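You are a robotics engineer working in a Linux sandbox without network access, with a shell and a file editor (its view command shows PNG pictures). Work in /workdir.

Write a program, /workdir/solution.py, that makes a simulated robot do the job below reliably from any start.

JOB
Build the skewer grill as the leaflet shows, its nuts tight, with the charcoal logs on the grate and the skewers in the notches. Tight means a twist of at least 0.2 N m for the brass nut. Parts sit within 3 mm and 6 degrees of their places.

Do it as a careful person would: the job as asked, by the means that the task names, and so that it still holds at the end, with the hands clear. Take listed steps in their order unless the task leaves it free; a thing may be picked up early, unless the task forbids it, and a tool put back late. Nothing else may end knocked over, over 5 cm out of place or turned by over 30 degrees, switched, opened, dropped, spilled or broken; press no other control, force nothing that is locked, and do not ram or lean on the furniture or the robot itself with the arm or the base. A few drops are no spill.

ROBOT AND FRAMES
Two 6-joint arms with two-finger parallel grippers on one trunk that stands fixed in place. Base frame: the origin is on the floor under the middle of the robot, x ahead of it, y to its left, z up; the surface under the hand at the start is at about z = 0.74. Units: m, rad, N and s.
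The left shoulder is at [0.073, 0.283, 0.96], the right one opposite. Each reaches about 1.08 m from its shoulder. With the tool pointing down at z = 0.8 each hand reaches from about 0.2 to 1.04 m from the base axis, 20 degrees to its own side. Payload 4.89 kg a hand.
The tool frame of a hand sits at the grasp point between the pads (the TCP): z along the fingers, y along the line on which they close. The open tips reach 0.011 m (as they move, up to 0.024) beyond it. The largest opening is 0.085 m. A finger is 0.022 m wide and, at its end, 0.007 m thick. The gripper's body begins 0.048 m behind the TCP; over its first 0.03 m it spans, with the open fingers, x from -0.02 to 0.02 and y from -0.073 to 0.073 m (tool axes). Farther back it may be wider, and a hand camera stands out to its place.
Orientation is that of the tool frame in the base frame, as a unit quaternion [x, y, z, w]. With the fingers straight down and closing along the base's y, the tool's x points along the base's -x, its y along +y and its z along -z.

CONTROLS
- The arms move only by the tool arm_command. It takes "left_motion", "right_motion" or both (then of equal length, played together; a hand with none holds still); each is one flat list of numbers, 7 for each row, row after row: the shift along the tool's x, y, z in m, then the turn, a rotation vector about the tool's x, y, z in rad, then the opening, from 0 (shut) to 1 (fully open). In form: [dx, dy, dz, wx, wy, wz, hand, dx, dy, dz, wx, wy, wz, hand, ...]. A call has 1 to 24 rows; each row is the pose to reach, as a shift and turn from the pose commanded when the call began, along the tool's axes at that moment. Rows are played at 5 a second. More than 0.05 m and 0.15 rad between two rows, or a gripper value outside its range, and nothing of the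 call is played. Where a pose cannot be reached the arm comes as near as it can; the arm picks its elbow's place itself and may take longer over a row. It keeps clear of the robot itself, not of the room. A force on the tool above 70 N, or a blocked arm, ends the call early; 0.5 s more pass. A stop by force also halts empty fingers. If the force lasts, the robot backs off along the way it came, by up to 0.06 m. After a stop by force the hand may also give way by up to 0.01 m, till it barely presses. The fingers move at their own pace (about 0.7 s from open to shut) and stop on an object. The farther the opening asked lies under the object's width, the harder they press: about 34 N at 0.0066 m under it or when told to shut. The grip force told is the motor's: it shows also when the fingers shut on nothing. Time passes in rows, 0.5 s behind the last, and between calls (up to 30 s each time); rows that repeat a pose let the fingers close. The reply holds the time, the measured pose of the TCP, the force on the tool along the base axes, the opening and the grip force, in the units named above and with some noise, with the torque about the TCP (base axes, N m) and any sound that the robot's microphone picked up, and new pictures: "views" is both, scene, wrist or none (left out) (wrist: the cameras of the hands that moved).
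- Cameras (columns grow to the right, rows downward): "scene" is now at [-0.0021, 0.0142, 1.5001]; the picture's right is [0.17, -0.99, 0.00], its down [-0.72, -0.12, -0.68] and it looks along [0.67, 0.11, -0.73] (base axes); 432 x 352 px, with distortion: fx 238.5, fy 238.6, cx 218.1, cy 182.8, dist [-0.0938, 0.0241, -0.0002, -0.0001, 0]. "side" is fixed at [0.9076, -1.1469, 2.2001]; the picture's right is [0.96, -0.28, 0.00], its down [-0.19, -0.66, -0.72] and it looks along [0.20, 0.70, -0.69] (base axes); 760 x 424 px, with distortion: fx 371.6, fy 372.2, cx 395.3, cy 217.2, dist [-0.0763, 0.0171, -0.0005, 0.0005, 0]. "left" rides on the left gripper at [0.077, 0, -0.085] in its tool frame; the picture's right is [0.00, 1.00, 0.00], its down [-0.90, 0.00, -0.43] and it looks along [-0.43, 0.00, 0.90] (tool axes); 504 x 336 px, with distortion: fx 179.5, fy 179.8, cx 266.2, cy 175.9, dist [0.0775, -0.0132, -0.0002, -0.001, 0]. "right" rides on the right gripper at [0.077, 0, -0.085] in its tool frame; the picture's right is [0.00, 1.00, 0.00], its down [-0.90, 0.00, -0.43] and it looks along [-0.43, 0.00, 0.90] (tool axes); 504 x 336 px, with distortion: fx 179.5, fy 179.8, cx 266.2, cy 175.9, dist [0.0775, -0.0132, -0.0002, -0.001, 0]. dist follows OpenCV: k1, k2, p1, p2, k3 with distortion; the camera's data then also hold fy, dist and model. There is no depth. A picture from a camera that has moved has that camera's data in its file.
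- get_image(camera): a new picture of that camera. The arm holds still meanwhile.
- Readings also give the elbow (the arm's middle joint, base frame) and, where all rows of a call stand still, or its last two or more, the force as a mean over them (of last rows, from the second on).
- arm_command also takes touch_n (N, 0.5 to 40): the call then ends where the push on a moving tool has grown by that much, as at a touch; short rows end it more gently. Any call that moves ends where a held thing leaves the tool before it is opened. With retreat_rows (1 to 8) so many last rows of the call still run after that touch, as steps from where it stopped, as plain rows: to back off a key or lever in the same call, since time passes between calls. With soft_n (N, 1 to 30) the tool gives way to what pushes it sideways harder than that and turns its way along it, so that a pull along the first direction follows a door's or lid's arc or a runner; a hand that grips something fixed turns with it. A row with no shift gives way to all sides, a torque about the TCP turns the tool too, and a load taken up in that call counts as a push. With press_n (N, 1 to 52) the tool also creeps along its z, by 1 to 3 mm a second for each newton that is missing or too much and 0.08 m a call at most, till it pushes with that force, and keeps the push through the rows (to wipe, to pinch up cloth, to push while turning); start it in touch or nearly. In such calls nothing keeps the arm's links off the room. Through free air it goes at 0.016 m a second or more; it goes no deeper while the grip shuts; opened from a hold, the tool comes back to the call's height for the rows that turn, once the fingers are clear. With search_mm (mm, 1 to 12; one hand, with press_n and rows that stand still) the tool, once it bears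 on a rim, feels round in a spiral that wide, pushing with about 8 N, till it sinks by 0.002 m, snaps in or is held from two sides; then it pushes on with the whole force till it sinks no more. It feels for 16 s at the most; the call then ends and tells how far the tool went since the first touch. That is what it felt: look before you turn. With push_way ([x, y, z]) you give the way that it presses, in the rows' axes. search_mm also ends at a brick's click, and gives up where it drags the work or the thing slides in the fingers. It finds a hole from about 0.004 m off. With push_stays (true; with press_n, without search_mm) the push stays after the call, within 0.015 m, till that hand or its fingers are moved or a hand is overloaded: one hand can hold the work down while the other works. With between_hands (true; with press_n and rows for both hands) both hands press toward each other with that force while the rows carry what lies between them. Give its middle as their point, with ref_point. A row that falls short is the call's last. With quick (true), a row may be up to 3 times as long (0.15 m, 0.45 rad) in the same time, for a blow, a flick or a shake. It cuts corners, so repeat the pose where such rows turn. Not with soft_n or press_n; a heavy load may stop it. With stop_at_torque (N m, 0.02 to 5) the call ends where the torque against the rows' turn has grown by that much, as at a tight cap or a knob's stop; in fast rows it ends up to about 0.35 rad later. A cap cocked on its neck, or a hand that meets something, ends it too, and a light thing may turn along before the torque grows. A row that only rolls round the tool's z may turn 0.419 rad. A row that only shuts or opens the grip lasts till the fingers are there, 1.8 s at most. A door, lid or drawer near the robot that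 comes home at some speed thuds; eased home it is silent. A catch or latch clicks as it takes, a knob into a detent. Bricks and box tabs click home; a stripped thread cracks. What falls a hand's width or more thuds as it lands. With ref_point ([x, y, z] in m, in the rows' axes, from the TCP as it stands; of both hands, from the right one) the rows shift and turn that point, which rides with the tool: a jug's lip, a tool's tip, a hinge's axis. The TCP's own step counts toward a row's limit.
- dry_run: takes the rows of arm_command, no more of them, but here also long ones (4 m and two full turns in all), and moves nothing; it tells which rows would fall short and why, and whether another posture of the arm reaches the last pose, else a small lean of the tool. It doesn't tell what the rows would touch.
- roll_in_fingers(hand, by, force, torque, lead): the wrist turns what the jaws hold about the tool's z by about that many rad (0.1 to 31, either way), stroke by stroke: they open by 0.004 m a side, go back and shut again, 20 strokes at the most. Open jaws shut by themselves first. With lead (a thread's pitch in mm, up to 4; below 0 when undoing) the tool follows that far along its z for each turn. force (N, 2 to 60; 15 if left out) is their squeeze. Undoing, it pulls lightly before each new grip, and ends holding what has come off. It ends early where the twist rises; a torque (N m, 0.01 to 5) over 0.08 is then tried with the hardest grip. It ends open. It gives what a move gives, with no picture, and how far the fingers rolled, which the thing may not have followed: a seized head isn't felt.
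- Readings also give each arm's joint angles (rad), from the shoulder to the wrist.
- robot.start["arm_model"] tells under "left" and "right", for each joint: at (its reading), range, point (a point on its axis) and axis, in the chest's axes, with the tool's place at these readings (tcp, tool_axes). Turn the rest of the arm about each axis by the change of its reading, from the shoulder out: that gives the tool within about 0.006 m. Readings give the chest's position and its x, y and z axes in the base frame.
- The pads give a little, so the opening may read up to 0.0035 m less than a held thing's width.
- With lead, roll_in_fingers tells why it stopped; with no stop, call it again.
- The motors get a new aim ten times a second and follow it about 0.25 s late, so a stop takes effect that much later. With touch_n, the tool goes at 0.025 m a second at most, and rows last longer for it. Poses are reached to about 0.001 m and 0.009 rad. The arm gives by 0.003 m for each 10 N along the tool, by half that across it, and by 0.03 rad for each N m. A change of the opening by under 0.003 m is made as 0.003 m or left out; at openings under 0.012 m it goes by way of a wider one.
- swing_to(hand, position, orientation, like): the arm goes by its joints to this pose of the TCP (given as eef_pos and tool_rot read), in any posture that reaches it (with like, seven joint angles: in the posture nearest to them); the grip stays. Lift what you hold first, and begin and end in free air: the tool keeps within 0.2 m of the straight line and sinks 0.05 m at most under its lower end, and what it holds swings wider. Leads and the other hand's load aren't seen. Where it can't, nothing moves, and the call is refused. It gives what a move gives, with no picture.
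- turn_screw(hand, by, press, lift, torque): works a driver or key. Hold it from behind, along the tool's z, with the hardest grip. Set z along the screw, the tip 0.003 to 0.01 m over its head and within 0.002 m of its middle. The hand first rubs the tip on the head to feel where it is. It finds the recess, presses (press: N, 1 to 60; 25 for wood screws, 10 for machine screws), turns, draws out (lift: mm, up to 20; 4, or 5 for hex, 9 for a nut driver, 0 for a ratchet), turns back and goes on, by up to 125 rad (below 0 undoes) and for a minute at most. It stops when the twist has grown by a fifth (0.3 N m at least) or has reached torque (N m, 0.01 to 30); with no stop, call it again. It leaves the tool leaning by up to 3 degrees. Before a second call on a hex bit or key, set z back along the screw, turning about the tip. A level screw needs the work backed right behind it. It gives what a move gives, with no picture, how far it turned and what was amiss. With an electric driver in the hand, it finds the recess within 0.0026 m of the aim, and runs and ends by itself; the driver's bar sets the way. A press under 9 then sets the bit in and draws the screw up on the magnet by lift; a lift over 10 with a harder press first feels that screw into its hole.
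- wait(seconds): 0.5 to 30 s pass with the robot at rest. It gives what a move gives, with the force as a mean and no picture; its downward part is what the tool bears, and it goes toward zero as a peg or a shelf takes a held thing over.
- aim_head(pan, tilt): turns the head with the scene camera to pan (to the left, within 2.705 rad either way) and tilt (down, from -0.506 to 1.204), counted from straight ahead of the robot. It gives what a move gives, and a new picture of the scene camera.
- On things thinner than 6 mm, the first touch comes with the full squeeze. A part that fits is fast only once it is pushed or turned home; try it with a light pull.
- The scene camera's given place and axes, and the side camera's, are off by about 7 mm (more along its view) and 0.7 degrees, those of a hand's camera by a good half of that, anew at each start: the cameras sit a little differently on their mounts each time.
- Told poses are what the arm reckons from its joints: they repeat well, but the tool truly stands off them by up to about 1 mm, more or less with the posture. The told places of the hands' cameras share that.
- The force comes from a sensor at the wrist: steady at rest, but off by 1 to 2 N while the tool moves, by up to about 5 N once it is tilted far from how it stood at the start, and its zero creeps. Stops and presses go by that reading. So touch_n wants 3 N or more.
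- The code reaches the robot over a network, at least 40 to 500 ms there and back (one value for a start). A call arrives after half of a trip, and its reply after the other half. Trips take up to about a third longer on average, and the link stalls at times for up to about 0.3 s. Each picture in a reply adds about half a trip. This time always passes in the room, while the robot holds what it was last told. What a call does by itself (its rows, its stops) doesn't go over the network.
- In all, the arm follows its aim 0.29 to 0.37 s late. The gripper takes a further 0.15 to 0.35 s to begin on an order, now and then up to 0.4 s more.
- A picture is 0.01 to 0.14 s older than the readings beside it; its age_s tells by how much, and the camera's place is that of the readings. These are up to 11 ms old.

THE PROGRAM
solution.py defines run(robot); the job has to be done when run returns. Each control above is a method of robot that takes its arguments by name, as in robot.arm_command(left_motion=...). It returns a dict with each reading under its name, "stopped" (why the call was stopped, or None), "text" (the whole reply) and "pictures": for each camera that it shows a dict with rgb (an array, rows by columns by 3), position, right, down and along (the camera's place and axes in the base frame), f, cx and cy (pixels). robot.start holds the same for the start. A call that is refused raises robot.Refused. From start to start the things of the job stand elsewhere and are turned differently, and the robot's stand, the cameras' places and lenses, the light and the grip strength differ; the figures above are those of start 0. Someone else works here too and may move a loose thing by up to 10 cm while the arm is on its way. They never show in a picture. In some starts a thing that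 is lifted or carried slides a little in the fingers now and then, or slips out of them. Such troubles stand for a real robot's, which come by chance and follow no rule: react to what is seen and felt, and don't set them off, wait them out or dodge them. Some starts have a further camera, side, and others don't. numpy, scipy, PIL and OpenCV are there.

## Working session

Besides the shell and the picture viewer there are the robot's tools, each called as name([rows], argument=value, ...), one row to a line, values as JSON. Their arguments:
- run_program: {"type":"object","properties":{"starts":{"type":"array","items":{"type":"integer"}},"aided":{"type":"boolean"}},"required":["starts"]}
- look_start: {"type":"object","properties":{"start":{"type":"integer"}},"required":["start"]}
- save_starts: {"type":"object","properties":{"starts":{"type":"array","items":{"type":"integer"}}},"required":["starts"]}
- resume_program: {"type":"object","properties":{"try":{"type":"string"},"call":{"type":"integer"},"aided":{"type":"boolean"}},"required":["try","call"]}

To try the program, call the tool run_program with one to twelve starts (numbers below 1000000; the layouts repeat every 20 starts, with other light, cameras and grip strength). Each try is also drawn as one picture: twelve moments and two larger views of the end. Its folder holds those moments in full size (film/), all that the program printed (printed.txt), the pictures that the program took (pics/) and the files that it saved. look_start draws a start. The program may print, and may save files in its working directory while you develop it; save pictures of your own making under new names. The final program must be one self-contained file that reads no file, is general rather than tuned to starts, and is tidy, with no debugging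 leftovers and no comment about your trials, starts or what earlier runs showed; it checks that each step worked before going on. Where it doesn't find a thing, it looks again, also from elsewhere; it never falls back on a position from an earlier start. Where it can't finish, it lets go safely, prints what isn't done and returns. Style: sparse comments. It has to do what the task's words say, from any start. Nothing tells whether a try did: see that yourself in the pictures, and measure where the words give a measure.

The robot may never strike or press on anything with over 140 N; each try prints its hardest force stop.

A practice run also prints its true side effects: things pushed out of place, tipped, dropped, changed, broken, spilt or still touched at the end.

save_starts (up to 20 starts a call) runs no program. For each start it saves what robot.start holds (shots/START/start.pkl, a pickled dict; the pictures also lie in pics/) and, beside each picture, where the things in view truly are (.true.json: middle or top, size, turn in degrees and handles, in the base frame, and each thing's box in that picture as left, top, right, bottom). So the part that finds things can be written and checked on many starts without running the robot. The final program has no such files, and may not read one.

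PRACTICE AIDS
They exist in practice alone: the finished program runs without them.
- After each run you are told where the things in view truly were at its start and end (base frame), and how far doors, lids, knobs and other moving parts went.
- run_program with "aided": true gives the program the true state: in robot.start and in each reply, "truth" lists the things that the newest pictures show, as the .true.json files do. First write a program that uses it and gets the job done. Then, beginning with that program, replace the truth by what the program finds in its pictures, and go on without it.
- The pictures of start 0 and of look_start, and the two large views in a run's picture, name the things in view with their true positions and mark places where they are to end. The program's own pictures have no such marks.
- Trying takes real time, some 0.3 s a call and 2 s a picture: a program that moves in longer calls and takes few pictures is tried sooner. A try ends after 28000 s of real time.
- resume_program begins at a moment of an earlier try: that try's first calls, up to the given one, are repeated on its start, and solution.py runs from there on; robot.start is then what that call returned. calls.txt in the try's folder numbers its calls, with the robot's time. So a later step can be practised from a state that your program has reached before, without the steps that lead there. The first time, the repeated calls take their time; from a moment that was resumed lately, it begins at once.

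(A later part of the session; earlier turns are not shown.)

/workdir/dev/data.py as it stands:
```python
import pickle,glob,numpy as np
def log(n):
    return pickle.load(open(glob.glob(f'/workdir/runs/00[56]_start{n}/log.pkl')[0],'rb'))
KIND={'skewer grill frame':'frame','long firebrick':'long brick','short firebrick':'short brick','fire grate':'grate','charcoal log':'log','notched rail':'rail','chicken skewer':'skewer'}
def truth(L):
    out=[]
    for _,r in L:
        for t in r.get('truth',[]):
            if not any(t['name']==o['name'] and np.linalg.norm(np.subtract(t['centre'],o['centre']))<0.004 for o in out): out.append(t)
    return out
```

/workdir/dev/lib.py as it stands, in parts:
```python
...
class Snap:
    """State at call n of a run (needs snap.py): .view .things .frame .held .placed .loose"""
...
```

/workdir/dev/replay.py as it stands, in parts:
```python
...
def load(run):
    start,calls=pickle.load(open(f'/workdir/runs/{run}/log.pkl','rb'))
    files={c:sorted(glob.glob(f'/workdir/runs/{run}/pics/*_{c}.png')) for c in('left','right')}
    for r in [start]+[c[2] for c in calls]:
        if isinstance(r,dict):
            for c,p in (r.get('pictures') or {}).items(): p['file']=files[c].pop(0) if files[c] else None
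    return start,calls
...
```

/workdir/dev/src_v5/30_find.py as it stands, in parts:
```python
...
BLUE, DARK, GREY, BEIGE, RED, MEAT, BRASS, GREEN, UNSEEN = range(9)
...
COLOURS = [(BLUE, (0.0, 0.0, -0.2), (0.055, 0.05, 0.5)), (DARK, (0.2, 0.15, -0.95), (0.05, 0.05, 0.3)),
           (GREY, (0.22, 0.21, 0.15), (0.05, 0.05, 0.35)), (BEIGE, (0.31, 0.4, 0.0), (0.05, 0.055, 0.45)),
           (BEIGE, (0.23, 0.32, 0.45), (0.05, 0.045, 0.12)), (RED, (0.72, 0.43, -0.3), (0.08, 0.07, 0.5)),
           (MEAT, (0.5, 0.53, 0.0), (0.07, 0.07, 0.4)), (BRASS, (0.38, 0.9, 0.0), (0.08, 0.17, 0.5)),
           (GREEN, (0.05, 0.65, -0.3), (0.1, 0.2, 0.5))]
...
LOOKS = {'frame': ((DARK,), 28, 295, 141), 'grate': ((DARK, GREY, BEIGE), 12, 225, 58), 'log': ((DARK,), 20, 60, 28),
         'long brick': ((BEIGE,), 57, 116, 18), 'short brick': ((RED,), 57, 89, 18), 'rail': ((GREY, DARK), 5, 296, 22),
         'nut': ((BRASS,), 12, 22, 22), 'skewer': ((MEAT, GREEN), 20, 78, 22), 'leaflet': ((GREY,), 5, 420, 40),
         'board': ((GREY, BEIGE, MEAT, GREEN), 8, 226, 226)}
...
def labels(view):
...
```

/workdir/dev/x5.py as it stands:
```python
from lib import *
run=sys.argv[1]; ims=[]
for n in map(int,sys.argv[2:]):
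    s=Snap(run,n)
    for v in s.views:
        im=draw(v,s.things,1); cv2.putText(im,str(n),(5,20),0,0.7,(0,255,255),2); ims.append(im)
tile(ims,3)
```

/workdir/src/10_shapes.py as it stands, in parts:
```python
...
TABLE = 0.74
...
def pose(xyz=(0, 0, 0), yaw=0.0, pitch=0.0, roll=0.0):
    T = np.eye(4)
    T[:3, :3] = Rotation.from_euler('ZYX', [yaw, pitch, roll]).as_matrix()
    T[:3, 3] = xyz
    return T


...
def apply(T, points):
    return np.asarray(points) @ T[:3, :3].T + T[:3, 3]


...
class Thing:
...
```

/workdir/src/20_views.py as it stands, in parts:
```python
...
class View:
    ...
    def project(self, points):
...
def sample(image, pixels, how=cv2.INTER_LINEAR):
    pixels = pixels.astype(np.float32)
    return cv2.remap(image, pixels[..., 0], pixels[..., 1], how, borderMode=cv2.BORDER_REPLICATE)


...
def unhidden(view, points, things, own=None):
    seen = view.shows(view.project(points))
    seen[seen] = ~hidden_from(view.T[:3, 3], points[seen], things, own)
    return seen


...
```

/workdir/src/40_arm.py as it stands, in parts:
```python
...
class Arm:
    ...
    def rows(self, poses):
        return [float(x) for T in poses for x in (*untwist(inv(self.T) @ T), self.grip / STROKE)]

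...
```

```bash
cd /workdir && cat src/20_views.py
```

```text
# ---------------------------------------------------------------- the gripper, in its tool frame

STROKE = 0.0852


def tip_reach(opening):
    return 0.011 + np.sqrt(0.0575 ** 2 - (opening / 2 - 0.0057) ** 2) - 0.044


def finger_solids(opening):
    h, tip = opening / 2 / MM, tip_reach(opening) / MM
    pad = box((-11, 11), (h, h + 7), (tip - 38, tip))
    back = np.vstack([box((-11, 11), (h + 2, h + 7.5), (tip - 4,)), box((-13.5, 13.5), (h + 2, h + 12.5), (tip - 12, tip - 44))])
    link = np.vstack([box((-20, 20), (h + 4, h + 14), (tip - 38,)), box((-20, 20), (h - 2, h + 33), (tip - 50,)),
                      box((-20, 20), (5, 73), (-90,)), box((-14, 14), (64 + h / 5,), (-70,))])
    return mirrored([pad, back, link], x=(1,))


PALM = [box((-30, 30), (-38, 38), (-95, -56)), prism(39, (-200, -90), 12)]
HOUSINGS = [box((63, 99), (-21, 21), (-124, -80)), box((-60, -30), (-25, 25), (-130, -78))]


# ---------------------------------------------------------------- pictures

class Camera:
    """A hand camera: its told place on the tool, and how it truly sits against that."""

    def __init__(self, mount):
        self.mount, self.error = mount, np.eye(4)
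        self.blue = None


class View:
    def __init__(self, camera, picture, tool, opening):
        self.camera, self.tool, self.opening = camera, tool, opening
        self.told = tool @ camera.mount
        self.rgb = np.asarray(picture['rgb'], np.uint8)
        self.focal = np.array([picture['f'], picture.get('fy', picture['f'])])
        self.centre = np.array([picture['cx'], picture['cy']])
        self.dist = np.asarray(picture.get('dist', np.zeros(5)), float)
        self.size = np.array(self.rgb.shape[1::-1])
        self.free = np.zeros(self.rgb.shape[:2], np.uint8)
        self.free[3:-3, 3:-3] = 1
        for solid in finger_solids(opening) + PALM[:1]:
            outline = self.outline(apply(tool, solid * MM))
            cv2.fillConvexPoly(self.free, outline, 0)
            cv2.polylines(self.free, [outline], True, 0, 7)

    @property
    def T(self):
        return self.told @ self.camera.error

    def project(self, points):
        c = apply(inv(self.T), points)
        xy = c[..., :2] / np.maximum(c[..., 2:], 1e-3)
        x, y, r2 = xy[..., 0], xy[..., 1], (xy ** 2).sum(-1)
        k1, k2, p1, p2, k3 = self.dist
        r2 = np.minimum(r2, 3.5)
        gain = 1 + r2 * (k1 + r2 * (k2 + r2 * k3))
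        near = r2 < 3.5
        bent = np.stack([x * gain + near * (2 * p1 * x * y + p2 * (r2 + 2 * x * x)),
                         y * gain + near * (2 * p2 * x * y + p1 * (r2 + 2 * y * y))], -1)
        return np.clip(bent * self.focal + self.centre, -5000, 5000)

    def outline(self, corners):
        steps = np.linspace(0, 1, 5)[:, None, None, None]
        points = (corners[:, None] * steps + corners[None] * (1 - steps)).reshape(-1, 3)
        points = points[apply(inv(self.T), points)[:, 2] > 0.004]
        if len(points) < 3:
            return np.full((1, 1, 2), -100, np.int32)
        return cv2.convexHull(self.project(points).round().astype(np.int32))

    def shows(self, pixels):
        at = np.clip(pixels.round().astype(int), 0, self.size - 1)
        return self.free[at[..., 1], at[..., 0]] > 0


@functools.lru_cache(12)
def gradient_of(view):
    image = cv2.GaussianBlur(np.sqrt(view.rgb.astype(np.float32) + 25), (0, 0), 0.6)
    return [cv2.Sobel(image, -1, *d, ksize=3, scale=1 / 8) for d in ((1, 0), (0, 1))]


def camera_pose(picture):
    u, _, v = np.linalg.svd(np.array([picture['right'], picture['down'], picture['along']], float).T)
    T = pose(picture['position'])
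    T[:3, :3] = u @ v
    return T


def sample(image, pixels, how=cv2.INTER_LINEAR):
    pixels = pixels.astype(np.float32)
    return cv2.remap(image, pixels[..., 0], pixels[..., 1], how, borderMode=cv2.BORDER_REPLICATE)


def hidden_from(eye, points, things, own=None):
    hidden, rays = np.zeros(len(points), bool), points - eye
    for thing in things:
        to = thing.middle - eye
        along = np.clip(rays @ to / (rays ** 2).sum(1), 0, 1)
        close = ~hidden & (np.linalg.norm(rays * along[:, None] - to, axis=1) < thing.shape.radius + 0.004)
        if close.any():
            back = inv(thing.T)
            hidden[close] = thing.shape.hides(apply(back, eye), apply(back, points[close]), -0.1 * MM if thing is own else 0.3 * MM)
    return hidden


def unhidden(view, points, things, own=None):
    seen = view.shows(view.project(points))
    seen[seen] = ~hidden_from(view.T[:3, 3], points[seen], things, own)
    return seen


# ---------------------------------------------------------------- fitting shapes to the edges in pictures

def leeway(x=0.01, y=0.01, z=0.01, roll=1e-5, pitch=1e-5, yaw=1e-5, about=np.eye(4)):
    """How far a fit may shift a thing (mm) and turn it, by axes given in its own: an information matrix."""
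    S = block_diag(about[:3, :3], about[:3, :3]) * (x * MM, y * MM, z * MM, roll, pitch, yaw)
    S[:3, 3:] = np.cross(about[:3, 3], S[3:, 3:].T).T
    return np.linalg.inv(S @ S.T)


def level_leeway(thing, z=0.01):
    round_ = thing.kind == 'nut' and abs(thing.T[2, 2]) > 0.9
    return leeway(50, 50, z, yaw=1e-5 if round_ else 1, about=inv(thing.T) @ pose(thing.middle))


ON_TABLE = leeway(50, 50, yaw=1)
ON_MOUNT = leeway(6, 6, 8, 0.01, 0.01, 0.01)

# How far from the model's edges the picture is searched, round by round: pixels.
FINE, ROUGH, WIDE = (3, 3, 2, 2, 1.5, 1, 1, 1), (5, 4, 3, 2, 2, 1.5, 1, 1), (8, 6, 5, 4, 3, 3, 2, 2, 1.5, 1, 1, 1)


class Edges:
    """The edge points of one thing that one view should show."""

    def __init__(self, thing, view, gradient, others):
        self.thing, self.view, self.gradient = thing, view, gradient
        shape = thing.shape
        toward = apply(inv(thing.T), view.T[:3, 3]) - shape.points
        f1, f2 = (shape.n1 * toward).sum(1) > 0, (shape.n2 * toward).sum(1) > 0
        index = np.flatnonzero((f1 != f2) | (f1 & f2 & ~shape.smooth))
        index = index[unhidden(view, apply(thing.T, shape.points[index]), others, thing)]
        self.points, self.tangents, self.rim = shape.points[index], shape.tangents[index], ((f1 != f2) | shape.hole)[index]

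    def measure(self, reach):
        T = self.thing.T
        return nearest_edges(self.view, self.gradient, apply(T, self.points), self.tangents @ T[:3, :3].T, reach)


def nearest_edges(view, gradient, points, tangents, reach):
    """Per point: its place, pixels per metre of shift, pixels to the edge found, and a weight."""
    at = view.project(points)
    J = (view.project(points[:, None] + np.eye(3) * 1e-5) - at[:, None]) / 1e-5
    tangent = np.einsum('nij,ni->nj', J, tangents)
    normal = unit(tangent)[:, ::-1] * (1, -1)
    steps = np.arange(-2 * reach - 1, 2 * reach + 1.1, 0.5)
    pixels = at[:, None] + normal[:, None] * steps[:, None]
    strength = across(gradient, pixels, normal[:, None])
    a, b, c = strength[:, :-2], strength[:, 1:-1], strength[:, 2:]
    score = (b >= a) * (b > c) * np.sqrt(b) * np.exp(-0.5 * (steps[1:-1] / reach) ** 2) * view.shows(pixels[:, 1:-1])
    best = np.arange(len(at)), score.argmax(1)
    a, b, c = a[best], b[best], c[best]
    offset = steps[1:-1][best[1]] + 0.25 * (a - c) / np.minimum(a - 2 * b + c, -1e-6)
    weight = (score[best] > 0) * b ** 2 / (b ** 2 + 0.6 ** 2) * np.minimum(np.linalg.norm(tangent, axis=1) * 0.0025, 1.5)
    return points, np.einsum('nij,nj->ni', J, normal), offset * (weight > 0), weight


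def across(gradient, pixels, normal):
    gx, gy = (sample(g, pixels, cv2.INTER_CUBIC) for g in gradient)
    return np.linalg.norm(gx * normal[..., :1] + gy * normal[..., 1:], axis=-1)


def fit(things, views, others=(), slack=ON_TABLE, reaches=FINE, cameras=(), riders=()):
    """Moves the things, and the cameras named, till their edges lie on those of the pictures. Riders go with the first thing."""
    movers = [*things, *cameras]
    began = [t.T for t in things]
    seats = {rider: inv(things[0].T) @ rider.T for rider in riders}
    prior = block_diag(*[slack] * len(things), *[ON_MOUNT] * len(cameras))
    scene = [*things] + [t for t in others if t not in things]
    gradients = [gradient_of(v) for v in views]
    for turn, reach in enumerate(reaches):
        if turn % 4 == 0:
            sets = [Edges(t, v, g, scene) for t in (*things, *riders) for v, g in zip(views, gradients)]
            sets = [e for e in sets if len(e.points) > 3]
        rows = []
        for e in sets:
            points, g, offset, weight = e.measure(reach)
            weight = weight * np.where(e.rim, 1, 0.5) * np.where(points[:, 2] < TABLE + 0.002, 0.3, 1)
            if e.thing.kind == 'skewer' and reaches[0] <= FINE[0]:
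                weight = weight * (abs(e.points[:, 0]) > FOOD * MM) * (e.points[:, 0] < TAPER * MM)
            mover = things[0] if e.thing in seats else e.thing
            blocks = [(mover, mover.T, 1)] + [(e.view.camera, e.view.T, -1)] * (e.view.camera in cameras)
            J = np.hstack([s * np.hstack([g @ T[:3, :3], np.cross(points - T[:3, 3], g) @ T[:3, :3]]) for _, T, s in blocks])
            rows.append((np.concatenate([6 * movers.index(m) + np.arange(6) for m, _, _ in blocks]), J, offset, weight))
        drift = np.concatenate([untwist(inv(T) @ t.T) for t, T in zip(things, began)] + [untwist(c.error) for c in cameras])
        step = np.zeros(len(prior))
        for _ in range(4):
            H, b = prior.copy(), -prior @ drift
            for index, J, offset, weight in rows:
                w = weight / (1 + ((offset - J @ step[index]) / (0.4 * reach)) ** 2)
                H[np.ix_(index, index)] += (J.T * w) @ J
                b[index] += (J.T * w) @ offset
            step = np.linalg.solve(H, b)
        for mover, x in zip(movers, step.reshape(-1, 6)):
            if mover in things:
                mover.T = mover.T @ twist(x)
            else:
                mover.error = mover.error @ twist(x)
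        for rider, seat in seats.items():
            rider.T = things[0].T @ seat
```

```bash
cd /workdir && export OMP_NUM_THREADS=1 OPENBLAS_NUM_THREADS=1 && cd dev && python3 x5.py 025_start215 119 120 121 122 172 173 174 165 167
```

```text
(no output)
```

View /workdir/view/a.png

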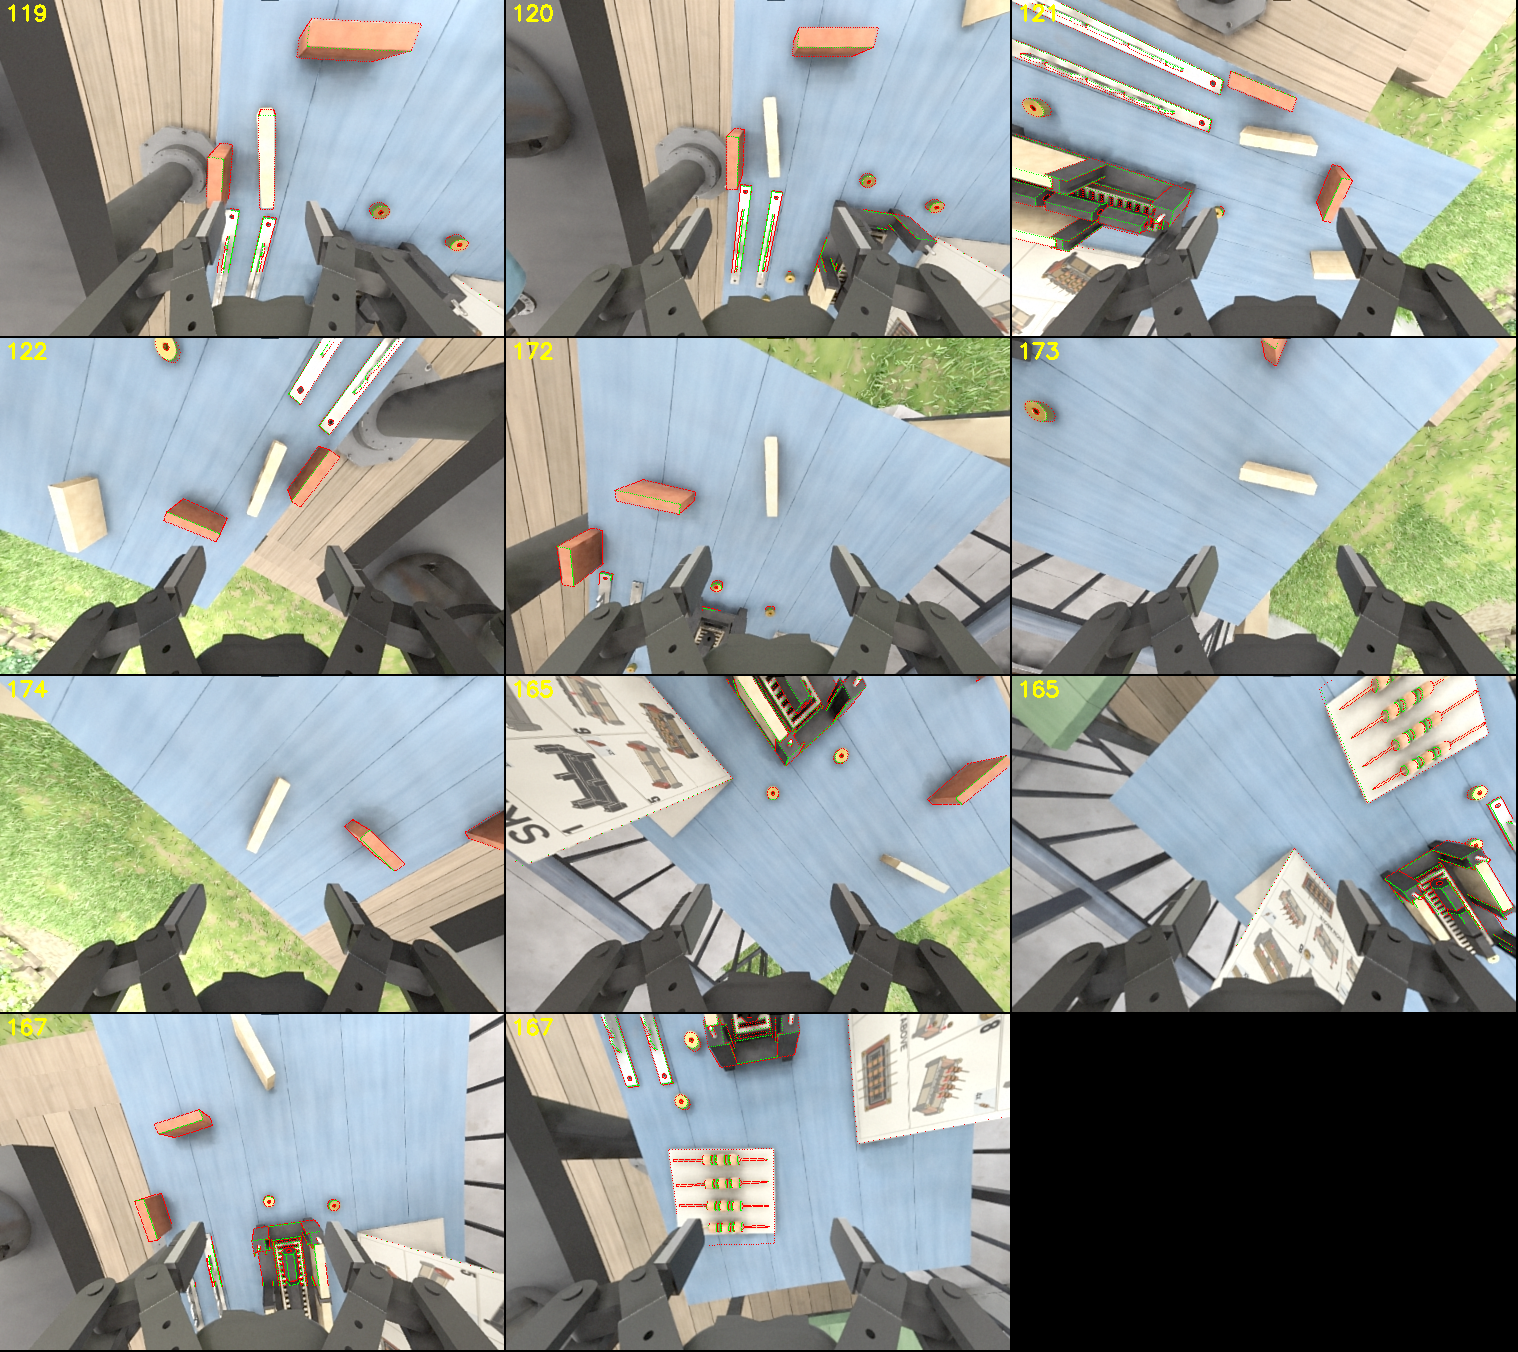

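```bash
cd /workdir/dev && export OMP_NUM_THREADS=1 OPENBLAS_NUM_THREADS=1 && cat > z1.py <<'E'
from lib import *
import collections
# per run: labels on visible inner points of each kind
for run in sys.argv[1:]:
    calls=RP.load(run)[1]
    stats=collections.defaultdict(list)
    for n in range(26,len(calls),3):
        if not calls[n-1][2].get('pictures'): continue
        try: s=Snap(run,n)
        except Exception as e: continue
        for v in s.views:
            L=labels(v)
            for t in s.things:
                if t.kind in('leaflet','board'): continue
                p=apply(t.T,t.shape.inner); p=p[unhidden(v,p,[o for o in s.things if o is not t])]
                if len(p)>10:
                    px=v.project(p)[None]
                    stats[t.kind].append((sample(L,px,cv2.INTER_NEAREST)[0],sample(v.rgb,px,cv2.INTER_NEAREST)[0]))
    print(run,'blue',[c.blue.round() for c in s.cams.values()])
    for k,e in stats.items():
        l=np.concatenate([a for a,_ in e]); c=np.concatenate([b for _,b in e])
        ok=np.isin(l,LOOKS[k][0]); per=np.array([np.isin(a,LOOKS[k][0]).mean() for a,_ in e])
        bad=c[~ok&(l!=BLUE)]
        print('  %-12s'%k,len(e),'ok %.2f'%ok.mean(),'p5 %.2f'%np.percentile(per,5),np.round(np.bincount(l,minlength=9)/len(l),2),'bad rgb',np.median(bad,0) if len(bad) else '', 'clip %.2f'%(bad.max(1)>=245).mean() if len(bad) else '')
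    Snap._c.clear()
E
python3 z1.py 025_start215 025_start202 025_start205 025_start208 025_start211 025_start212 025_start213 025_start214
```

```text
025_start215 blue [array([158., 185., 211.], dtype=float32), array([140., 170., 197.], dtype=float32)]
  frame        28 ok 0.90 p5 0.78 [0.01 0.9  0.02 0.05 0.   0.   0.   0.01 0.  ] bad rgb [48.5 38.  28.5] clip 0.03
  grate        25 ok 0.99 p5 0.96 [0.   0.06 0.64 0.29 0.   0.   0.   0.01 0.  ] bad rgb [22. 18. 13.] clip 0.00
  skewer       38 ok 0.78 p5 0.65 [0.   0.   0.   0.15 0.   0.61 0.06 0.18 0.  ] bad rgb [205. 176. 132.] clip 0.29
  nut          64 ok 0.67 p5 0.00 [0.   0.   0.   0.01 0.   0.   0.67 0.32 0.  ] bad rgb [253. 239. 140.] clip 0.60
  rail         43 ok 0.94 p5 0.87 [0.05 0.23 0.71 0.   0.   0.   0.   0.01 0.  ] bad rgb [110.  117.  117.5] clip 0.00
  short brick  37 ok 0.95 p5 0.79 [0.   0.   0.   0.   0.95 0.05 0.   0.   0.  ] bad rgb [255. 169. 123.] clip 0.95
  long brick   55 ok 0.95 p5 0.87 [0.   0.   0.04 0.95 0.   0.   0.   0.01 0.  ] bad rgb [255. 255. 221.] clip 0.86
  log          58 ok 0.99 p5 0.97 [0.   0.99 0.   0.   0.   0.   0.   0.   0.  ] bad rgb [19.5 17.5 13. ] clip 0.00
025_start202 blue [array([157., 181., 210.], dtype=float32), array([140., 168., 197.], dtype=float32)]
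  frame        29 ok 0.86 p5 0.57 [0.01 0.86 0.02 0.06 0.01 0.   0.   0.05 0.  ] bad rgb [28.5 22.5 17. ] clip 0.00
  grate        27 ok 0.98 p5 0.87 [0.   0.04 0.36 0.58 0.   0.   0.   0.01 0.  ] bad rgb [52. 36. 27.] clip 0.00
  rail         55 ok 0.92 p5 0.67 [0.04 0.14 0.78 0.03 0.   0.   0.   0.01 0.  ] bad rgb [102.  89.  74.] clip 0.00
  skewer       53 ok 0.86 p5 0.75 [0.   0.   0.   0.09 0.   0.68 0.04 0.19 0.  ] bad rgb [185. 159. 122.] clip 0.16
  nut          71 ok 0.79 p5 0.12 [0.   0.   0.   0.01 0.   0.   0.79 0.2  0.  ] bad rgb [243. 235. 134.] clip 0.48
  long brick   84 ok 0.97 p5 0.73 [0.   0.   0.   0.97 0.   0.01 0.   0.02 0.  ] bad rgb [250. 242. 186.] clip 0.51
  log          70 ok 0.96 p5 0.51 [0.   0.96 0.   0.01 0.01 0.01 0.   0.01 0.  ] bad rgb [50.  40.  27.5] clip 0.00
  short brick  41 ok 0.99 p5 0.92 [0.   0.   0.   0.   0.99 0.01 0.   0.   0.  ] bad rgb [130.   99.   79.5] clip 0.00
025_start205 blue [array([112., 137., 164.], dtype=float32), array([126., 159., 200.], dtype=float32)]
  frame        49 ok 0.88 p5 0.64 [0.01 0.88 0.02 0.05 0.01 0.   0.   0.03 0.  ] bad rgb [34.5 26.  19. ] clip 0.00
  grate        34 ok 0.98 p5 0.83 [0.01 0.06 0.31 0.61 0.   0.   0.   0.01 0.  ] bad rgb [31. 27. 23.] clip 0.00
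  rail         85 ok 0.96 p5 0.71 [0.01 0.11 0.84 0.03 0.   0.   0.   0.   0.  ] bad rgb [105.  97.  83.] clip 0.00
  skewer       109 ok 0.88 p5 0.77 [0.   0.   0.   0.06 0.01 0.7  0.05 0.18 0.  ] bad rgb [129. 108.  74.] clip 0.03
  nut          98 ok 0.94 p5 0.78 [0.   0.   0.   0.01 0.   0.   0.94 0.05 0.  ] bad rgb [75. 73. 48.] clip 0.09
  short brick  65 ok 0.99 p5 0.94 [0.01 0.   0.   0.   0.99 0.   0.   0.   0.  ] bad rgb [111.5 108.   93.5] clip 0.00
  long brick   118 ok 0.97 p5 0.70 [0.   0.   0.   0.97 0.   0.02 0.01 0.   0.  ] bad rgb [66. 53. 36.] clip 0.00
  log          96 ok 0.96 p5 0.52 [0.   0.96 0.   0.01 0.   0.01 0.   0.01 0.  ] bad rgb [28. 22. 18.] clip 0.00
025_start208 blue [array([130., 159., 181.], dtype=float32), array([ 98., 118., 137.], dtype=float32)]
  frame        35 ok 0.85 p5 0.54 [0.   0.85 0.01 0.05 0.02 0.   0.   0.06 0.  ] bad rgb [16. 12.  8.] clip 0.00
  grate        29 ok 0.97 p5 0.91 [0.   0.09 0.42 0.47 0.   0.   0.   0.02 0.  ] bad rgb [20.  17.5 12. ] clip 0.00
  rail         49 ok 0.95 p5 0.73 [0.01 0.08 0.87 0.03 0.   0.   0.   0.   0.  ] bad rgb [70. 62. 50.] clip 0.00
  skewer       46 ok 0.87 p5 0.69 [0.   0.   0.01 0.06 0.01 0.69 0.05 0.18 0.  ] bad rgb [122.  98.  66.] clip 0.02
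  nut          89 ok 0.90 p5 0.67 [0.  0.  0.  0.  0.  0.  0.9 0.1 0. ] bad rgb [74. 72. 39.] clip 0.21
  short brick  63 ok 0.99 p5 0.91 [0.   0.   0.   0.   0.99 0.   0.   0.   0.  ] bad rgb [141. 111.  87.] clip 0.16
  long brick   113 ok 0.99 p5 0.81 [0.   0.   0.   0.99 0.   0.01 0.   0.   0.  ] bad rgb [93. 75. 49.] clip 0.00
  log          80 ok 0.97 p5 0.63 [0.   0.97 0.   0.   0.   0.01 0.   0.01 0.  ] bad rgb [40. 35. 21.] clip 0.00
025_start211 blue [array([101., 127., 153.], dtype=float32), array([115., 147., 178.], dtype=float32)]
  frame        47 ok 0.85 p5 0.63 [0.   0.85 0.02 0.05 0.02 0.   0.   0.04 0.  ] bad rgb [20. 16. 12.] clip 0.00
  grate        40 ok 0.96 p5 0.86 [0.   0.08 0.29 0.59 0.   0.   0.   0.03 0.  ] bad rgb [13.  12.5  9.5] clip 0.00
  rail         93 ok 0.96 p5 0.77 [0.01 0.07 0.89 0.02 0.   0.   0.   0.   0.  ] bad rgb [100.   92.   78.5] clip 0.00
  skewer       86 ok 0.90 p5 0.64 [0.   0.   0.   0.05 0.01 0.72 0.04 0.18 0.  ] bad rgb [121.   99.   68.5] clip 0.02
  nut          107 ok 0.93 p5 0.77 [0.   0.   0.   0.01 0.   0.   0.93 0.05 0.  ] bad rgb [62. 64. 37.] clip 0.02
  short brick  62 ok 0.99 p5 0.94 [0.   0.   0.   0.   0.99 0.   0.   0.   0.  ] bad rgb [50.5 44.  43. ] clip 0.00
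  long brick   151 ok 0.99 p5 0.93 [0.   0.   0.   0.99 0.   0.   0.   0.   0.  ] bad rgb [74. 69. 48.] clip 0.00
  log          121 ok 0.97 p5 0.73 [0.   0.97 0.   0.   0.   0.   0.   0.02 0.  ] bad rgb [13. 12.  8.] clip 0.00
025_start212 blue [array([136., 170., 211.], dtype=float32), array([122., 146., 179.], dtype=float32)]
  frame        28 ok 0.87 p5 0.62 [0.01 0.87 0.02 0.05 0.01 0.   0.   0.03 0.  ] bad rgb [33.  28.  24.5] clip 0.00
  grate        23 ok 0.97 p5 0.91 [0.   0.07 0.27 0.63 0.   0.01 0.   0.01 0.  ] bad rgb [35. 34. 24.] clip 0.03
  rail         59 ok 0.96 p5 0.68 [0.02 0.13 0.83 0.02 0.   0.   0.   0.   0.  ] bad rgb [109.   98.   89.5] clip 0.00
  skewer       70 ok 0.90 p5 0.81 [0.   0.   0.   0.04 0.01 0.71 0.04 0.18 0.  ] bad rgb [121.  89.  57.] clip 0.01
  nut          72 ok 0.93 p5 0.40 [0.01 0.   0.   0.   0.   0.   0.93 0.06 0.  ] bad rgb [68. 68. 40.] clip 0.00
  long brick   87 ok 0.98 p5 0.77 [0.   0.   0.   0.98 0.   0.01 0.   0.   0.  ] bad rgb [90.  75.  56.5] clip 0.02
  log          70 ok 0.96 p5 0.53 [0.   0.96 0.   0.   0.01 0.01 0.   0.02 0.  ] bad rgb [33.5 26.  17. ] clip 0.01
  short brick  42 ok 0.99 p5 0.89 [0.   0.   0.   0.   0.99 0.   0.   0.   0.  ] bad rgb [123.5  94.   83. ] clip 0.05
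025_start213 blue [array([125., 158., 191.], dtype=float32), array([104., 132., 165.], dtype=float32)]
  frame        34 ok 0.89 p5 0.60 [0.01 0.89 0.02 0.04 0.01 0.   0.   0.03 0.  ] bad rgb [30. 24. 20.] clip 0.00
  grate        28 ok 0.97 p5 0.84 [0.01 0.09 0.31 0.57 0.   0.   0.   0.01 0.  ] bad rgb [21.5 19.5 17. ] clip 0.00
  rail         69 ok 0.94 p5 0.77 [0.03 0.14 0.8  0.02 0.   0.   0.   0.   0.  ] bad rgb [71. 66. 59.] clip 0.00
  skewer       69 ok 0.87 p5 0.55 [0.   0.   0.01 0.06 0.01 0.69 0.04 0.19 0.  ] bad rgb [127. 107.  81.] clip 0.00
  nut          79 ok 0.90 p5 0.68 [0.   0.   0.   0.01 0.   0.   0.9  0.09 0.  ] bad rgb [67. 69. 41.] clip 0.00
  short brick  50 ok 0.99 p5 0.96 [0.   0.   0.   0.   0.99 0.   0.   0.   0.  ] bad rgb [62. 63. 40.] clip 0.00
  long brick   100 ok 0.99 p5 0.88 [0.   0.   0.   0.99 0.   0.01 0.   0.   0.  ] bad rgb [98.5 85.5 61. ] clip 0.00
  log          77 ok 0.97 p5 0.69 [0.   0.97 0.   0.01 0.   0.01 0.   0.01 0.  ] bad rgb [41.  31.5 24. ] clip 0.00
025_start214 blue [array([146., 181., 224.], dtype=float32), array([142., 177., 221.], dtype=float32)]
  frame        53 ok 0.90 p5 0.73 [0.01 0.9  0.02 0.03 0.01 0.   0.   0.03 0.  ] bad rgb [30.  22.5 19. ] clip 0.00
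  grate        40 ok 0.98 p5 0.87 [0.01 0.11 0.46 0.41 0.   0.   0.   0.02 0.  ] bad rgb [14.  11.5 10.5] clip 0.02
  rail         96 ok 0.95 p5 0.80 [0.03 0.17 0.78 0.01 0.   0.   0.   0.   0.  ] bad rgb [91. 87. 77.] clip 0.00
  skewer       113 ok 0.86 p5 0.73 [0.   0.   0.   0.09 0.   0.67 0.04 0.19 0.  ] bad rgb [171. 152. 123.] clip 0.08
  nut          145 ok 0.87 p5 0.32 [0.   0.   0.   0.01 0.   0.   0.87 0.12 0.  ] bad rgb [79. 80. 53.] clip 0.09
  short brick  83 ok 0.99 p5 0.91 [0.   0.   0.   0.   0.99 0.   0.   0.   0.  ] bad rgb [94. 89. 75.] clip 0.01
  long brick   161 ok 0.99 p5 0.91 [0.   0.   0.   0.99 0.   0.01 0.   0.   0.  ] bad rgb [78.5 69.  55. ] clip 0.17
  log          125 ok 0.98 p5 0.74 [0.   0.98 0.   0.   0.   0.   0.   0.01 0.  ] bad rgb [28. 22. 17.] clip 0.00
```

```bash
cd /workdir/dev && export OMP_NUM_THREADS=1 OPENBLAS_NUM_THREADS=1 && cat > z2.py <<'E'
from lib import *
import collections
# gather blurred pixel colours on things, with the view's table colour
out={}
for run in sys.argv[1:]:
    calls=RP.load(run)[1]; rows=[]
    for n in range(26,len(calls)):
        if not calls[n-1][2].get('pictures') or (n%2 and len(calls)>200): continue
        try: s=Snap(run,n)
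        except Exception as e: continue
        if run.endswith('215') and n>118: s.things.append(Thing('long brick',pose((.622,.6445,TABLE),np.radians(112))))
        for v in s.views:
            labels(v); image=cv2.GaussianBlur(v.rgb.astype(np.float32),(0,0),0.7)+8
            for t in s.things:
                if t.kind=='leaflet': continue
                p=apply(t.T,t.shape.inner); p=p[unhidden(v,p,[o for o in s.things if o is not t])]
                if len(p)>10: rows.append((n,t.kind,sample(image,v.project(p)[None],cv2.INTER_NEAREST)[0],v.camera.blue.copy()))
    out[run]=rows; Snap._c.clear()
pickle.dump(out,open('z2.pkl','wb'))
E
python3 z2.py 025_start215 025_start202 025_start205 025_start208 025_start211 025_start212 025_start213 025_start214 018_start100 018_start101 018_start103 018_start104 018_start106 018_start107 018_start109 018_start110
cat > z3.py <<'E'
from lib import *
import collections
D=pickle.load(open('z2.pkl','rb'))
def old(image,blue):
    r,g,b=np.log(image/blue).T
    f=np.stack([r-g,g-b,(r+g+b)/3],-1)
    return np.array([c[0] for c in COLOURS])[np.argmin([(((f-m)/s)**2).sum(-1) for _,m,s in COLOURS],0)]
def mk(level,cols):
    def new(image,blue):
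        r0,g0,b0=np.log(image/blue).T; R,G,B=(image>level).T; cost=[]
        for _,(rg,gb,l),s in cols:
            g=np.where(G,np.maximum(g0,b0+gb),g0); r=np.where(R,np.maximum(r0,g+rg),r0); b=np.where(B,np.maximum(b0,g-gb),b0)
            cost.append(((r-g-rg)/s[0])**2+((g-b-gb)/s[1])**2+(((r+g+b)/3-l)/s[2])**2)
        return np.array([c[0] for c in cols])[np.argmin(cost,0)]
    return new
C2=[c for i,c in enumerate(COLOURS) if i!=4]
fs={'old':old,'243':mk(243,C2),'235':mk(235,C2),'250':mk(250,C2),'243+':mk(243,COLOURS)}
if __name__=='__main__':
  for kind in ('long brick','short brick','nut','rail','skewer','grate','board'):
    for name,f in fs.items():
        per=np.array([np.isin(f(c,b),LOOKS[kind][0] if kind!='board' else (GREY,)).mean() for rows in D.values() for n,k,c,b in rows if k==kind and (c.max(1)>235).mean()>0.25])
        print('%-12s %-5s'%(kind,name),len(per),'mean %.2f'%per.mean(),np.percentile(per,[1,5,10,25]).round(2) if len(per) else '')
E
python3 z3.py
```

```text
Traceback (most recent call last):
  File "/workdir/dev/z2.py", line 8, in <module>
    if not calls[n-1][2].get('pictures') or (n%2 and len(calls)>200): continue
           ^^^^^^^^^^^^^^^^^
AttributeError: 'str' object has no attribute 'get'
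Traceback (most recent call last):
  File "/workdir/dev/z3.py", line 3, in <module>
    D=pickle.load(open('z2.pkl','rb'))
                  ~~~~^^^^^^^^^^^^^^^
FileNotFoundError: [Errno 2] No such file or directory: 'z2.pkl'
```

```bash
cd /workdir/dev && export OMP_NUM_THREADS=1 OPENBLAS_NUM_THREADS=1 && sed -i "s/if not calls\[n-1\]\[2\].get('pictures')/if isinstance(calls[n-1][2],str) or not calls[n-1][2].get('pictures')/" z2.py && python3 z2.py 025_start215 025_start202 025_start205 025_start208 025_start211 025_start212 025_start213 025_start214 018_start100 018_start101 018_start103 018_start104 018_start106 018_start107 018_start109 018_start110 && python3 z3.py
```

```text
long brick   old   437 mean 0.96 [0.15 0.81 0.9  0.98]
long brick   243   437 mean 0.97 [0.39 0.85 0.91 0.98]
long brick   235   437 mean 0.97 [0.4  0.84 0.9  0.98]
long brick   250   437 mean 0.96 [0.38 0.85 0.9  0.98]
long brick   243+  437 mean 0.98 [0.65 0.89 0.95 0.99]
short brick  old   53 mean 0.95 [0.54 0.63 0.85 0.97]
short brick  243   53 mean 0.99 [0.81 0.98 0.99 1.  ]
short brick  235   53 mean 0.99 [0.81 0.98 0.99 1.  ]
short brick  250   53 mean 0.99 [0.81 0.97 0.99 1.  ]
short brick  243+  53 mean 0.99 [0.81 0.98 0.99 1.  ]
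nut          old   792 mean 0.85 [0.03 0.18 0.37 0.91]
nut          243   792 mean 0.90 [0.06 0.46 0.73 0.92]
nut          235   792 mean 0.90 [0.08 0.5  0.75 0.92]
nut          250   792 mean 0.89 [0.05 0.42 0.69 0.92]
nut          243+  792 mean 0.90 [0.06 0.46 0.73 0.92]
rail         old   167 mean 0.98 [0.69 0.88 0.95 1.  ]
rail         243   167 mean 0.98 [0.69 0.88 0.95 1.  ]
rail         235   167 mean 0.98 [0.69 0.88 0.95 0.99]
rail         250   167 mean 0.98 [0.69 0.88 0.95 1.  ]
rail         243+  167 mean 0.87 [0.34 0.5  0.6  0.8 ]
skewer       old   151 mean 0.81 [0.51 0.65 0.68 0.75]
skewer       243   151 mean 0.71 [0.37 0.51 0.54 0.64]
skewer       235   151 mean 0.69 [0.34 0.47 0.52 0.6 ]
skewer       250   151 mean 0.73 [0.4  0.55 0.57 0.67]
skewer       243+  151 mean 0.71 [0.37 0.51 0.54 0.64]
grate        old   1 mean 1.00 [1. 1. 1. 1.]
grate        243   1 mean 1.00 [1. 1. 1. 1.]
grate        235   1 mean 1.00 [1. 1. 1. 1.]
grate        250   1 mean 1.00 [1. 1. 1. 1.]
grate        243+  1 mean 1.00 [1. 1. 1. 1.]
board        old   71 mean 0.86 [0.68 0.75 0.77 0.8 ]
board        243   71 mean 0.86 [0.68 0.76 0.78 0.81]
board        235   71 mean 0.85 [0.63 0.72 0.77 0.8 ]
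board        250   71 mean 0.86 [0.6  0.77 0.78 0.81]
board        243+  71 mean 0.71 [0.05 0.47 0.51 0.61]
```

```bash
cd /workdir/dev && export OMP_NUM_THREADS=1 OPENBLAS_NUM_THREADS=1 && cat > z4.py <<'E'
from z3 import *
for kind in ('long brick','nut','short brick'):
    rows=[(np.isin(old(c,b),LOOKS[kind][0]).mean(),np.isin(fs['243'](c,b),LOOKS[kind][0]).mean(),run,n,c,b) for run,rr in D.items() for n,k,c,b in rr if k==kind and (c.max(1)>235).mean()>0.25]
    rows.sort(key=lambda r:min(r[0],r[1]))
    for o,nw,run,n,c,b in rows[:40:3]:
        bad=~np.isin(old(c,b),LOOKS[kind][0]); m=np.median(c[bad],0) if bad.any() else c[0]
        r,g,bl=np.log(m/b)
        print(kind,run,n,'%.2f %.2f'%(o,nw),m.round(),b.round(),'feat %.2f %.2f %.2f'%(r-g,g-bl,(r+g+bl)/3),np.bincount(old(c,b)[bad],minlength=8))
for kind in ('rail','board','long brick','nut','skewer'):
    f=[]
    for run,rr in D.items():
        for n,k,c,b in rr:
            if k==kind:
                c=c[c[:,0]>240]; L=np.log(c/b); f.append(np.c_[L[:,0]-L[:,1],L[:,1]-L[:,2],L.mean(1),c])
    f=np.vstack(f); print(kind,len(f)); print(np.percentile(f,[2,10,50,90,98],axis=0).round(2))
E
python3 z4.py
```

```text
long brick 025_start215 140 0.01 0.36 [262. 262. 234.] [164. 192. 219.] feat 0.16 0.25 0.28 [  0   0 149   0   0   0   0   0]
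long brick 025_start215 174 0.09 0.36 [262. 262. 235.] [169. 198. 225.] feat 0.16 0.24 0.26 [  0   0 135   0   0   0   0   1]
long brick 025_start215 133 0.22 0.39 [255. 253. 225.] [152. 179. 204.] feat 0.17 0.25 0.32 [  0   0 117   0   0   0   0   0]
long brick 025_start215 167 0.39 0.56 [262. 262. 238.] [167. 196. 224.] feat 0.16 0.23 0.27 [ 0  0 88  0  0  0  0  0]
long brick 025_start215 141 0.77 0.63 [246. 242. 210.] [145. 170. 193.] feat 0.18 0.27 0.32 [ 0  0 34  0  0  0  0  0]
long brick 025_start214 206 0.80 0.74 [263. 263. 253.] [136. 169. 209.] feat 0.22 0.25 0.43 [ 0  0 16  0  0  0  0  0]
long brick 025_start215 138 0.75 0.82 [263. 262. 232.] [151. 177. 202.] feat 0.16 0.25 0.36 [ 0  0 37  0  0  0  0  0]
long brick 025_start215 136 0.78 0.85 [262. 261. 241.] [161. 189. 214.] feat 0.16 0.21 0.31 [ 0  0 33  0  0  0  0  0]
long brick 025_start215 170 0.81 0.88 [263. 262. 232.] [152. 179. 204.] feat 0.16 0.25 0.35 [ 0  0 28  0  0  0  0  0]
long brick 025_start215 120 0.82 1.00 [262. 258. 201.] [160. 188. 214.] feat 0.18 0.38 0.25 [0 0 0 0 0 0 0 3]
long brick 025_start205 220 0.85 0.85 [100.  82.  61.] [121. 148. 176.] feat 0.40 0.47 -0.62 [ 0  0  0  0  0 23  0  0]
long brick 018_start101 103 0.89 0.85 [111. 127. 125.] [114. 141. 166.] feat 0.07 0.18 -0.14 [3 1 9 0 0 0 0 0]
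long brick 025_start215 122 0.87 0.88 [263. 263. 250.] [162. 190. 216.] feat 0.16 0.18 0.32 [ 0  0 20  0  0  0  0  0]
long brick 025_start215 104 0.87 0.89 [263. 262. 230.] [141. 166. 188.] feat 0.16 0.26 0.43 [ 0  0 19  0  0  0  0  0]
nut 025_start215 38 0.00 0.00 [173. 179. 140.] [145. 175. 203.] feat 0.16 0.39 -0.06 [ 0  0  0  1  0  0  0 33]
nut 025_start215 125 0.00 0.00 [262. 262. 182.] [147. 173. 196.] feat 0.17 0.49 0.31 [ 0  0  0  0  0  0  0 30]
nut 025_start215 169 0.00 0.06 [244. 244. 162.] [158. 190. 219.] feat 0.19 0.55 0.13 [  0   0   0   0   0   0   0 144]
nut 025_start202 26 0.05 0.05 [217. 208. 130.] [132. 159. 186.] feat 0.22 0.63 0.14 [  0   0   0   0   0   0   0 142]
nut 025_start215 88 0.08 0.08 [249. 247. 169.] [144. 171. 194.] feat 0.18 0.50 0.26 [  0   0   0   0   0   0   0 138]
nut 025_start215 155 0.09 0.09 [241. 233. 161.] [140. 164. 186.] feat 0.20 0.49 0.25 [  0   0   0   1   0   0   0 136]
nut 025_start215 132 0.10 0.10 [260. 259. 187.] [153. 180. 202.] feat 0.16 0.44 0.27 [  0   0   0   0   0   0   0 135]
nut 025_start215 163 0.11 0.11 [260. 258. 183.] [155. 182. 206.] feat 0.17 0.47 0.25 [  0   0   7  17   0   0   0 109]
nut 025_start214 350 0.12 0.34 [235. 228. 161.] [140. 174. 218.] feat 0.25 0.57 0.16 [  0   1   0   0   0   0   0 131]
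nut 025_start215 159 0.14 0.32 [252. 242. 151.] [139. 164. 186.] feat 0.21 0.60 0.26 [  0   0   0   0   0   0   0 128]
nut 025_start215 170 0.14 0.65 [256. 253. 158.] [143. 172. 199.] feat 0.20 0.61 0.25 [  0   0   0   0   0   0   0 129]
nut 025_start202 90 0.15 0.30 [242. 223. 141.] [124. 145. 168.] feat 0.24 0.61 0.31 [  0   1   2   0   0   0   0 125]
nut 025_start215 138 0.17 0.73 [257. 253. 156.] [142. 171. 198.] feat 0.21 0.63 0.25 [  0   0   0   0   0   0   0 125]
nut 025_start215 133 0.18 0.42 [232. 227. 140.] [140. 169. 195.] feat 0.21 0.62 0.16 [ 0  0  0  0  0  0  0 81]
short brick 025_start215 163 0.53 0.98 [262. 180. 132.] [155. 182. 206.] feat 0.54 0.43 0.02 [ 0  0  0  0  0 70  0  0]
short brick 025_start215 136 0.65 1.00 [263. 174. 131.] [161. 189. 214.] feat 0.57 0.41 -0.03 [ 0  0  0  0  0 53  0  0]
short brick 025_start215 120 0.89 1.00 [263. 177. 131.] [160. 188. 214.] feat 0.56 0.43 -0.02 [ 0  0  0  0  0 16  0  0]
short brick 025_start215 167 0.94 1.00 [263. 178. 133.] [167. 196. 224.] feat 0.55 0.42 -0.06 [0 0 0 0 0 9 0 0]
short brick 025_start215 103 0.97 1.00 [263. 170. 120.] [146. 171. 194.] feat 0.60 0.47 0.03 [0 0 0 0 0 4 0 0]
short brick 025_start215 166 0.98 0.99 [263. 174. 130.] [158. 185. 210.] feat 0.57 0.42 -0.01 [0 0 0 0 0 2 1 0]
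short brick 025_start214 70 0.98 0.99 [129. 100. 102.] [143. 176. 218.] feat 0.46 0.20 -0.48 [0 0 0 0 0 1 1 1]
short brick 025_start215 42 0.99 1.00 [255. 168. 125.] [148. 173. 197.] feat 0.57 0.42 0.02 [0 0 0 0 0 2 0 0]
short brick 025_start214 116 0.99 0.99 [78. 70. 71.] [132. 164. 204.] feat 0.33 0.20 -0.81 [0 1 0 0 0 0 0 0]
short brick 025_start215 43 1.00 1.00 [125.  74.  57.] [145. 169. 192.] feat 0.68 0.39 -0.73 [0 0 0 0 0 0 0 0]
short brick 025_start215 120 1.00 1.00 [130.  70.  47.] [160. 188. 214.] feat 0.78 0.55 -0.90 [0 0 0 0 0 0 0 0]
short brick 025_start215 136 1.00 1.00 [172. 103.  78.] [161. 189. 214.] feat 0.67 0.41 -0.52 [0 0 0 0 0 0 0 0]
short brick 025_start215 143 1.00 1.00 [89. 51. 38.] [150. 177. 202.] feat 0.72 0.44 -1.15 [0 0 0 0 0 0 0 0]
short brick 025_start215 173 1.00 1.00 [172.  93.  64.] [158. 185. 211.] feat 0.78 0.50 -0.60 [0 0 0 0 0 0 0 0]
rail 9006
[[  0.16   0.13   0.27 240.37 232.55 218.47]
 [  0.17   0.16   0.35 242.25 238.47 227.42]
 [  0.21   0.19   0.53 252.91 250.53 247.1 ]
 [  0.23   0.22   0.67 262.67 262.51 262.03]
 [  0.23   0.24   0.75 262.98 262.95 262.89]]
board 1960
[[  0.19   0.19   0.2  240.3  221.85 188.46]
 [  0.2    0.21   0.26 241.43 230.23 210.67]
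 [  0.22   0.23   0.36 249.11 241.99 227.55]
 [  0.24   0.25   0.44 262.1  259.45 245.92]
 [  0.28   0.33   0.48 262.93 262.83 262.15]]
long brick 32508
[[  0.16   0.23   0.16 240.55 203.39 152.87]
 [  0.18   0.31   0.25 242.84 215.11 167.7 ]
 [  0.28   0.38   0.35 255.44 232.69 189.77]
 [  0.32   0.4    0.45 262.79 259.57 219.95]
 [  0.33   0.41   0.51 262.99 262.8  236.91]]
nut 49903
[[  0.17   0.52  -0.02 240.57 193.    86.15]
 [  0.22   0.63   0.09 242.86 200.3   93.17]
 [  0.33   0.81   0.25 255.55 223.58 117.19]
 [  0.4    0.94   0.38 262.7  252.25 153.  ]
 [  0.42   0.98   0.43 262.97 261.95 176.18]]
skewer 9985
[[  0.3    0.36  -0.02 240.31 171.57 119.56]
 [  0.37   0.39   0.05 241.86 177.95 128.3 ]
 [  0.46   0.45   0.17 250.97 192.99 146.5 ]
 [  0.51   0.5    0.29 262.09 215.79 170.1 ]
 [  0.54   0.53   0.37 262.9  231.61 186.6 ]]
```

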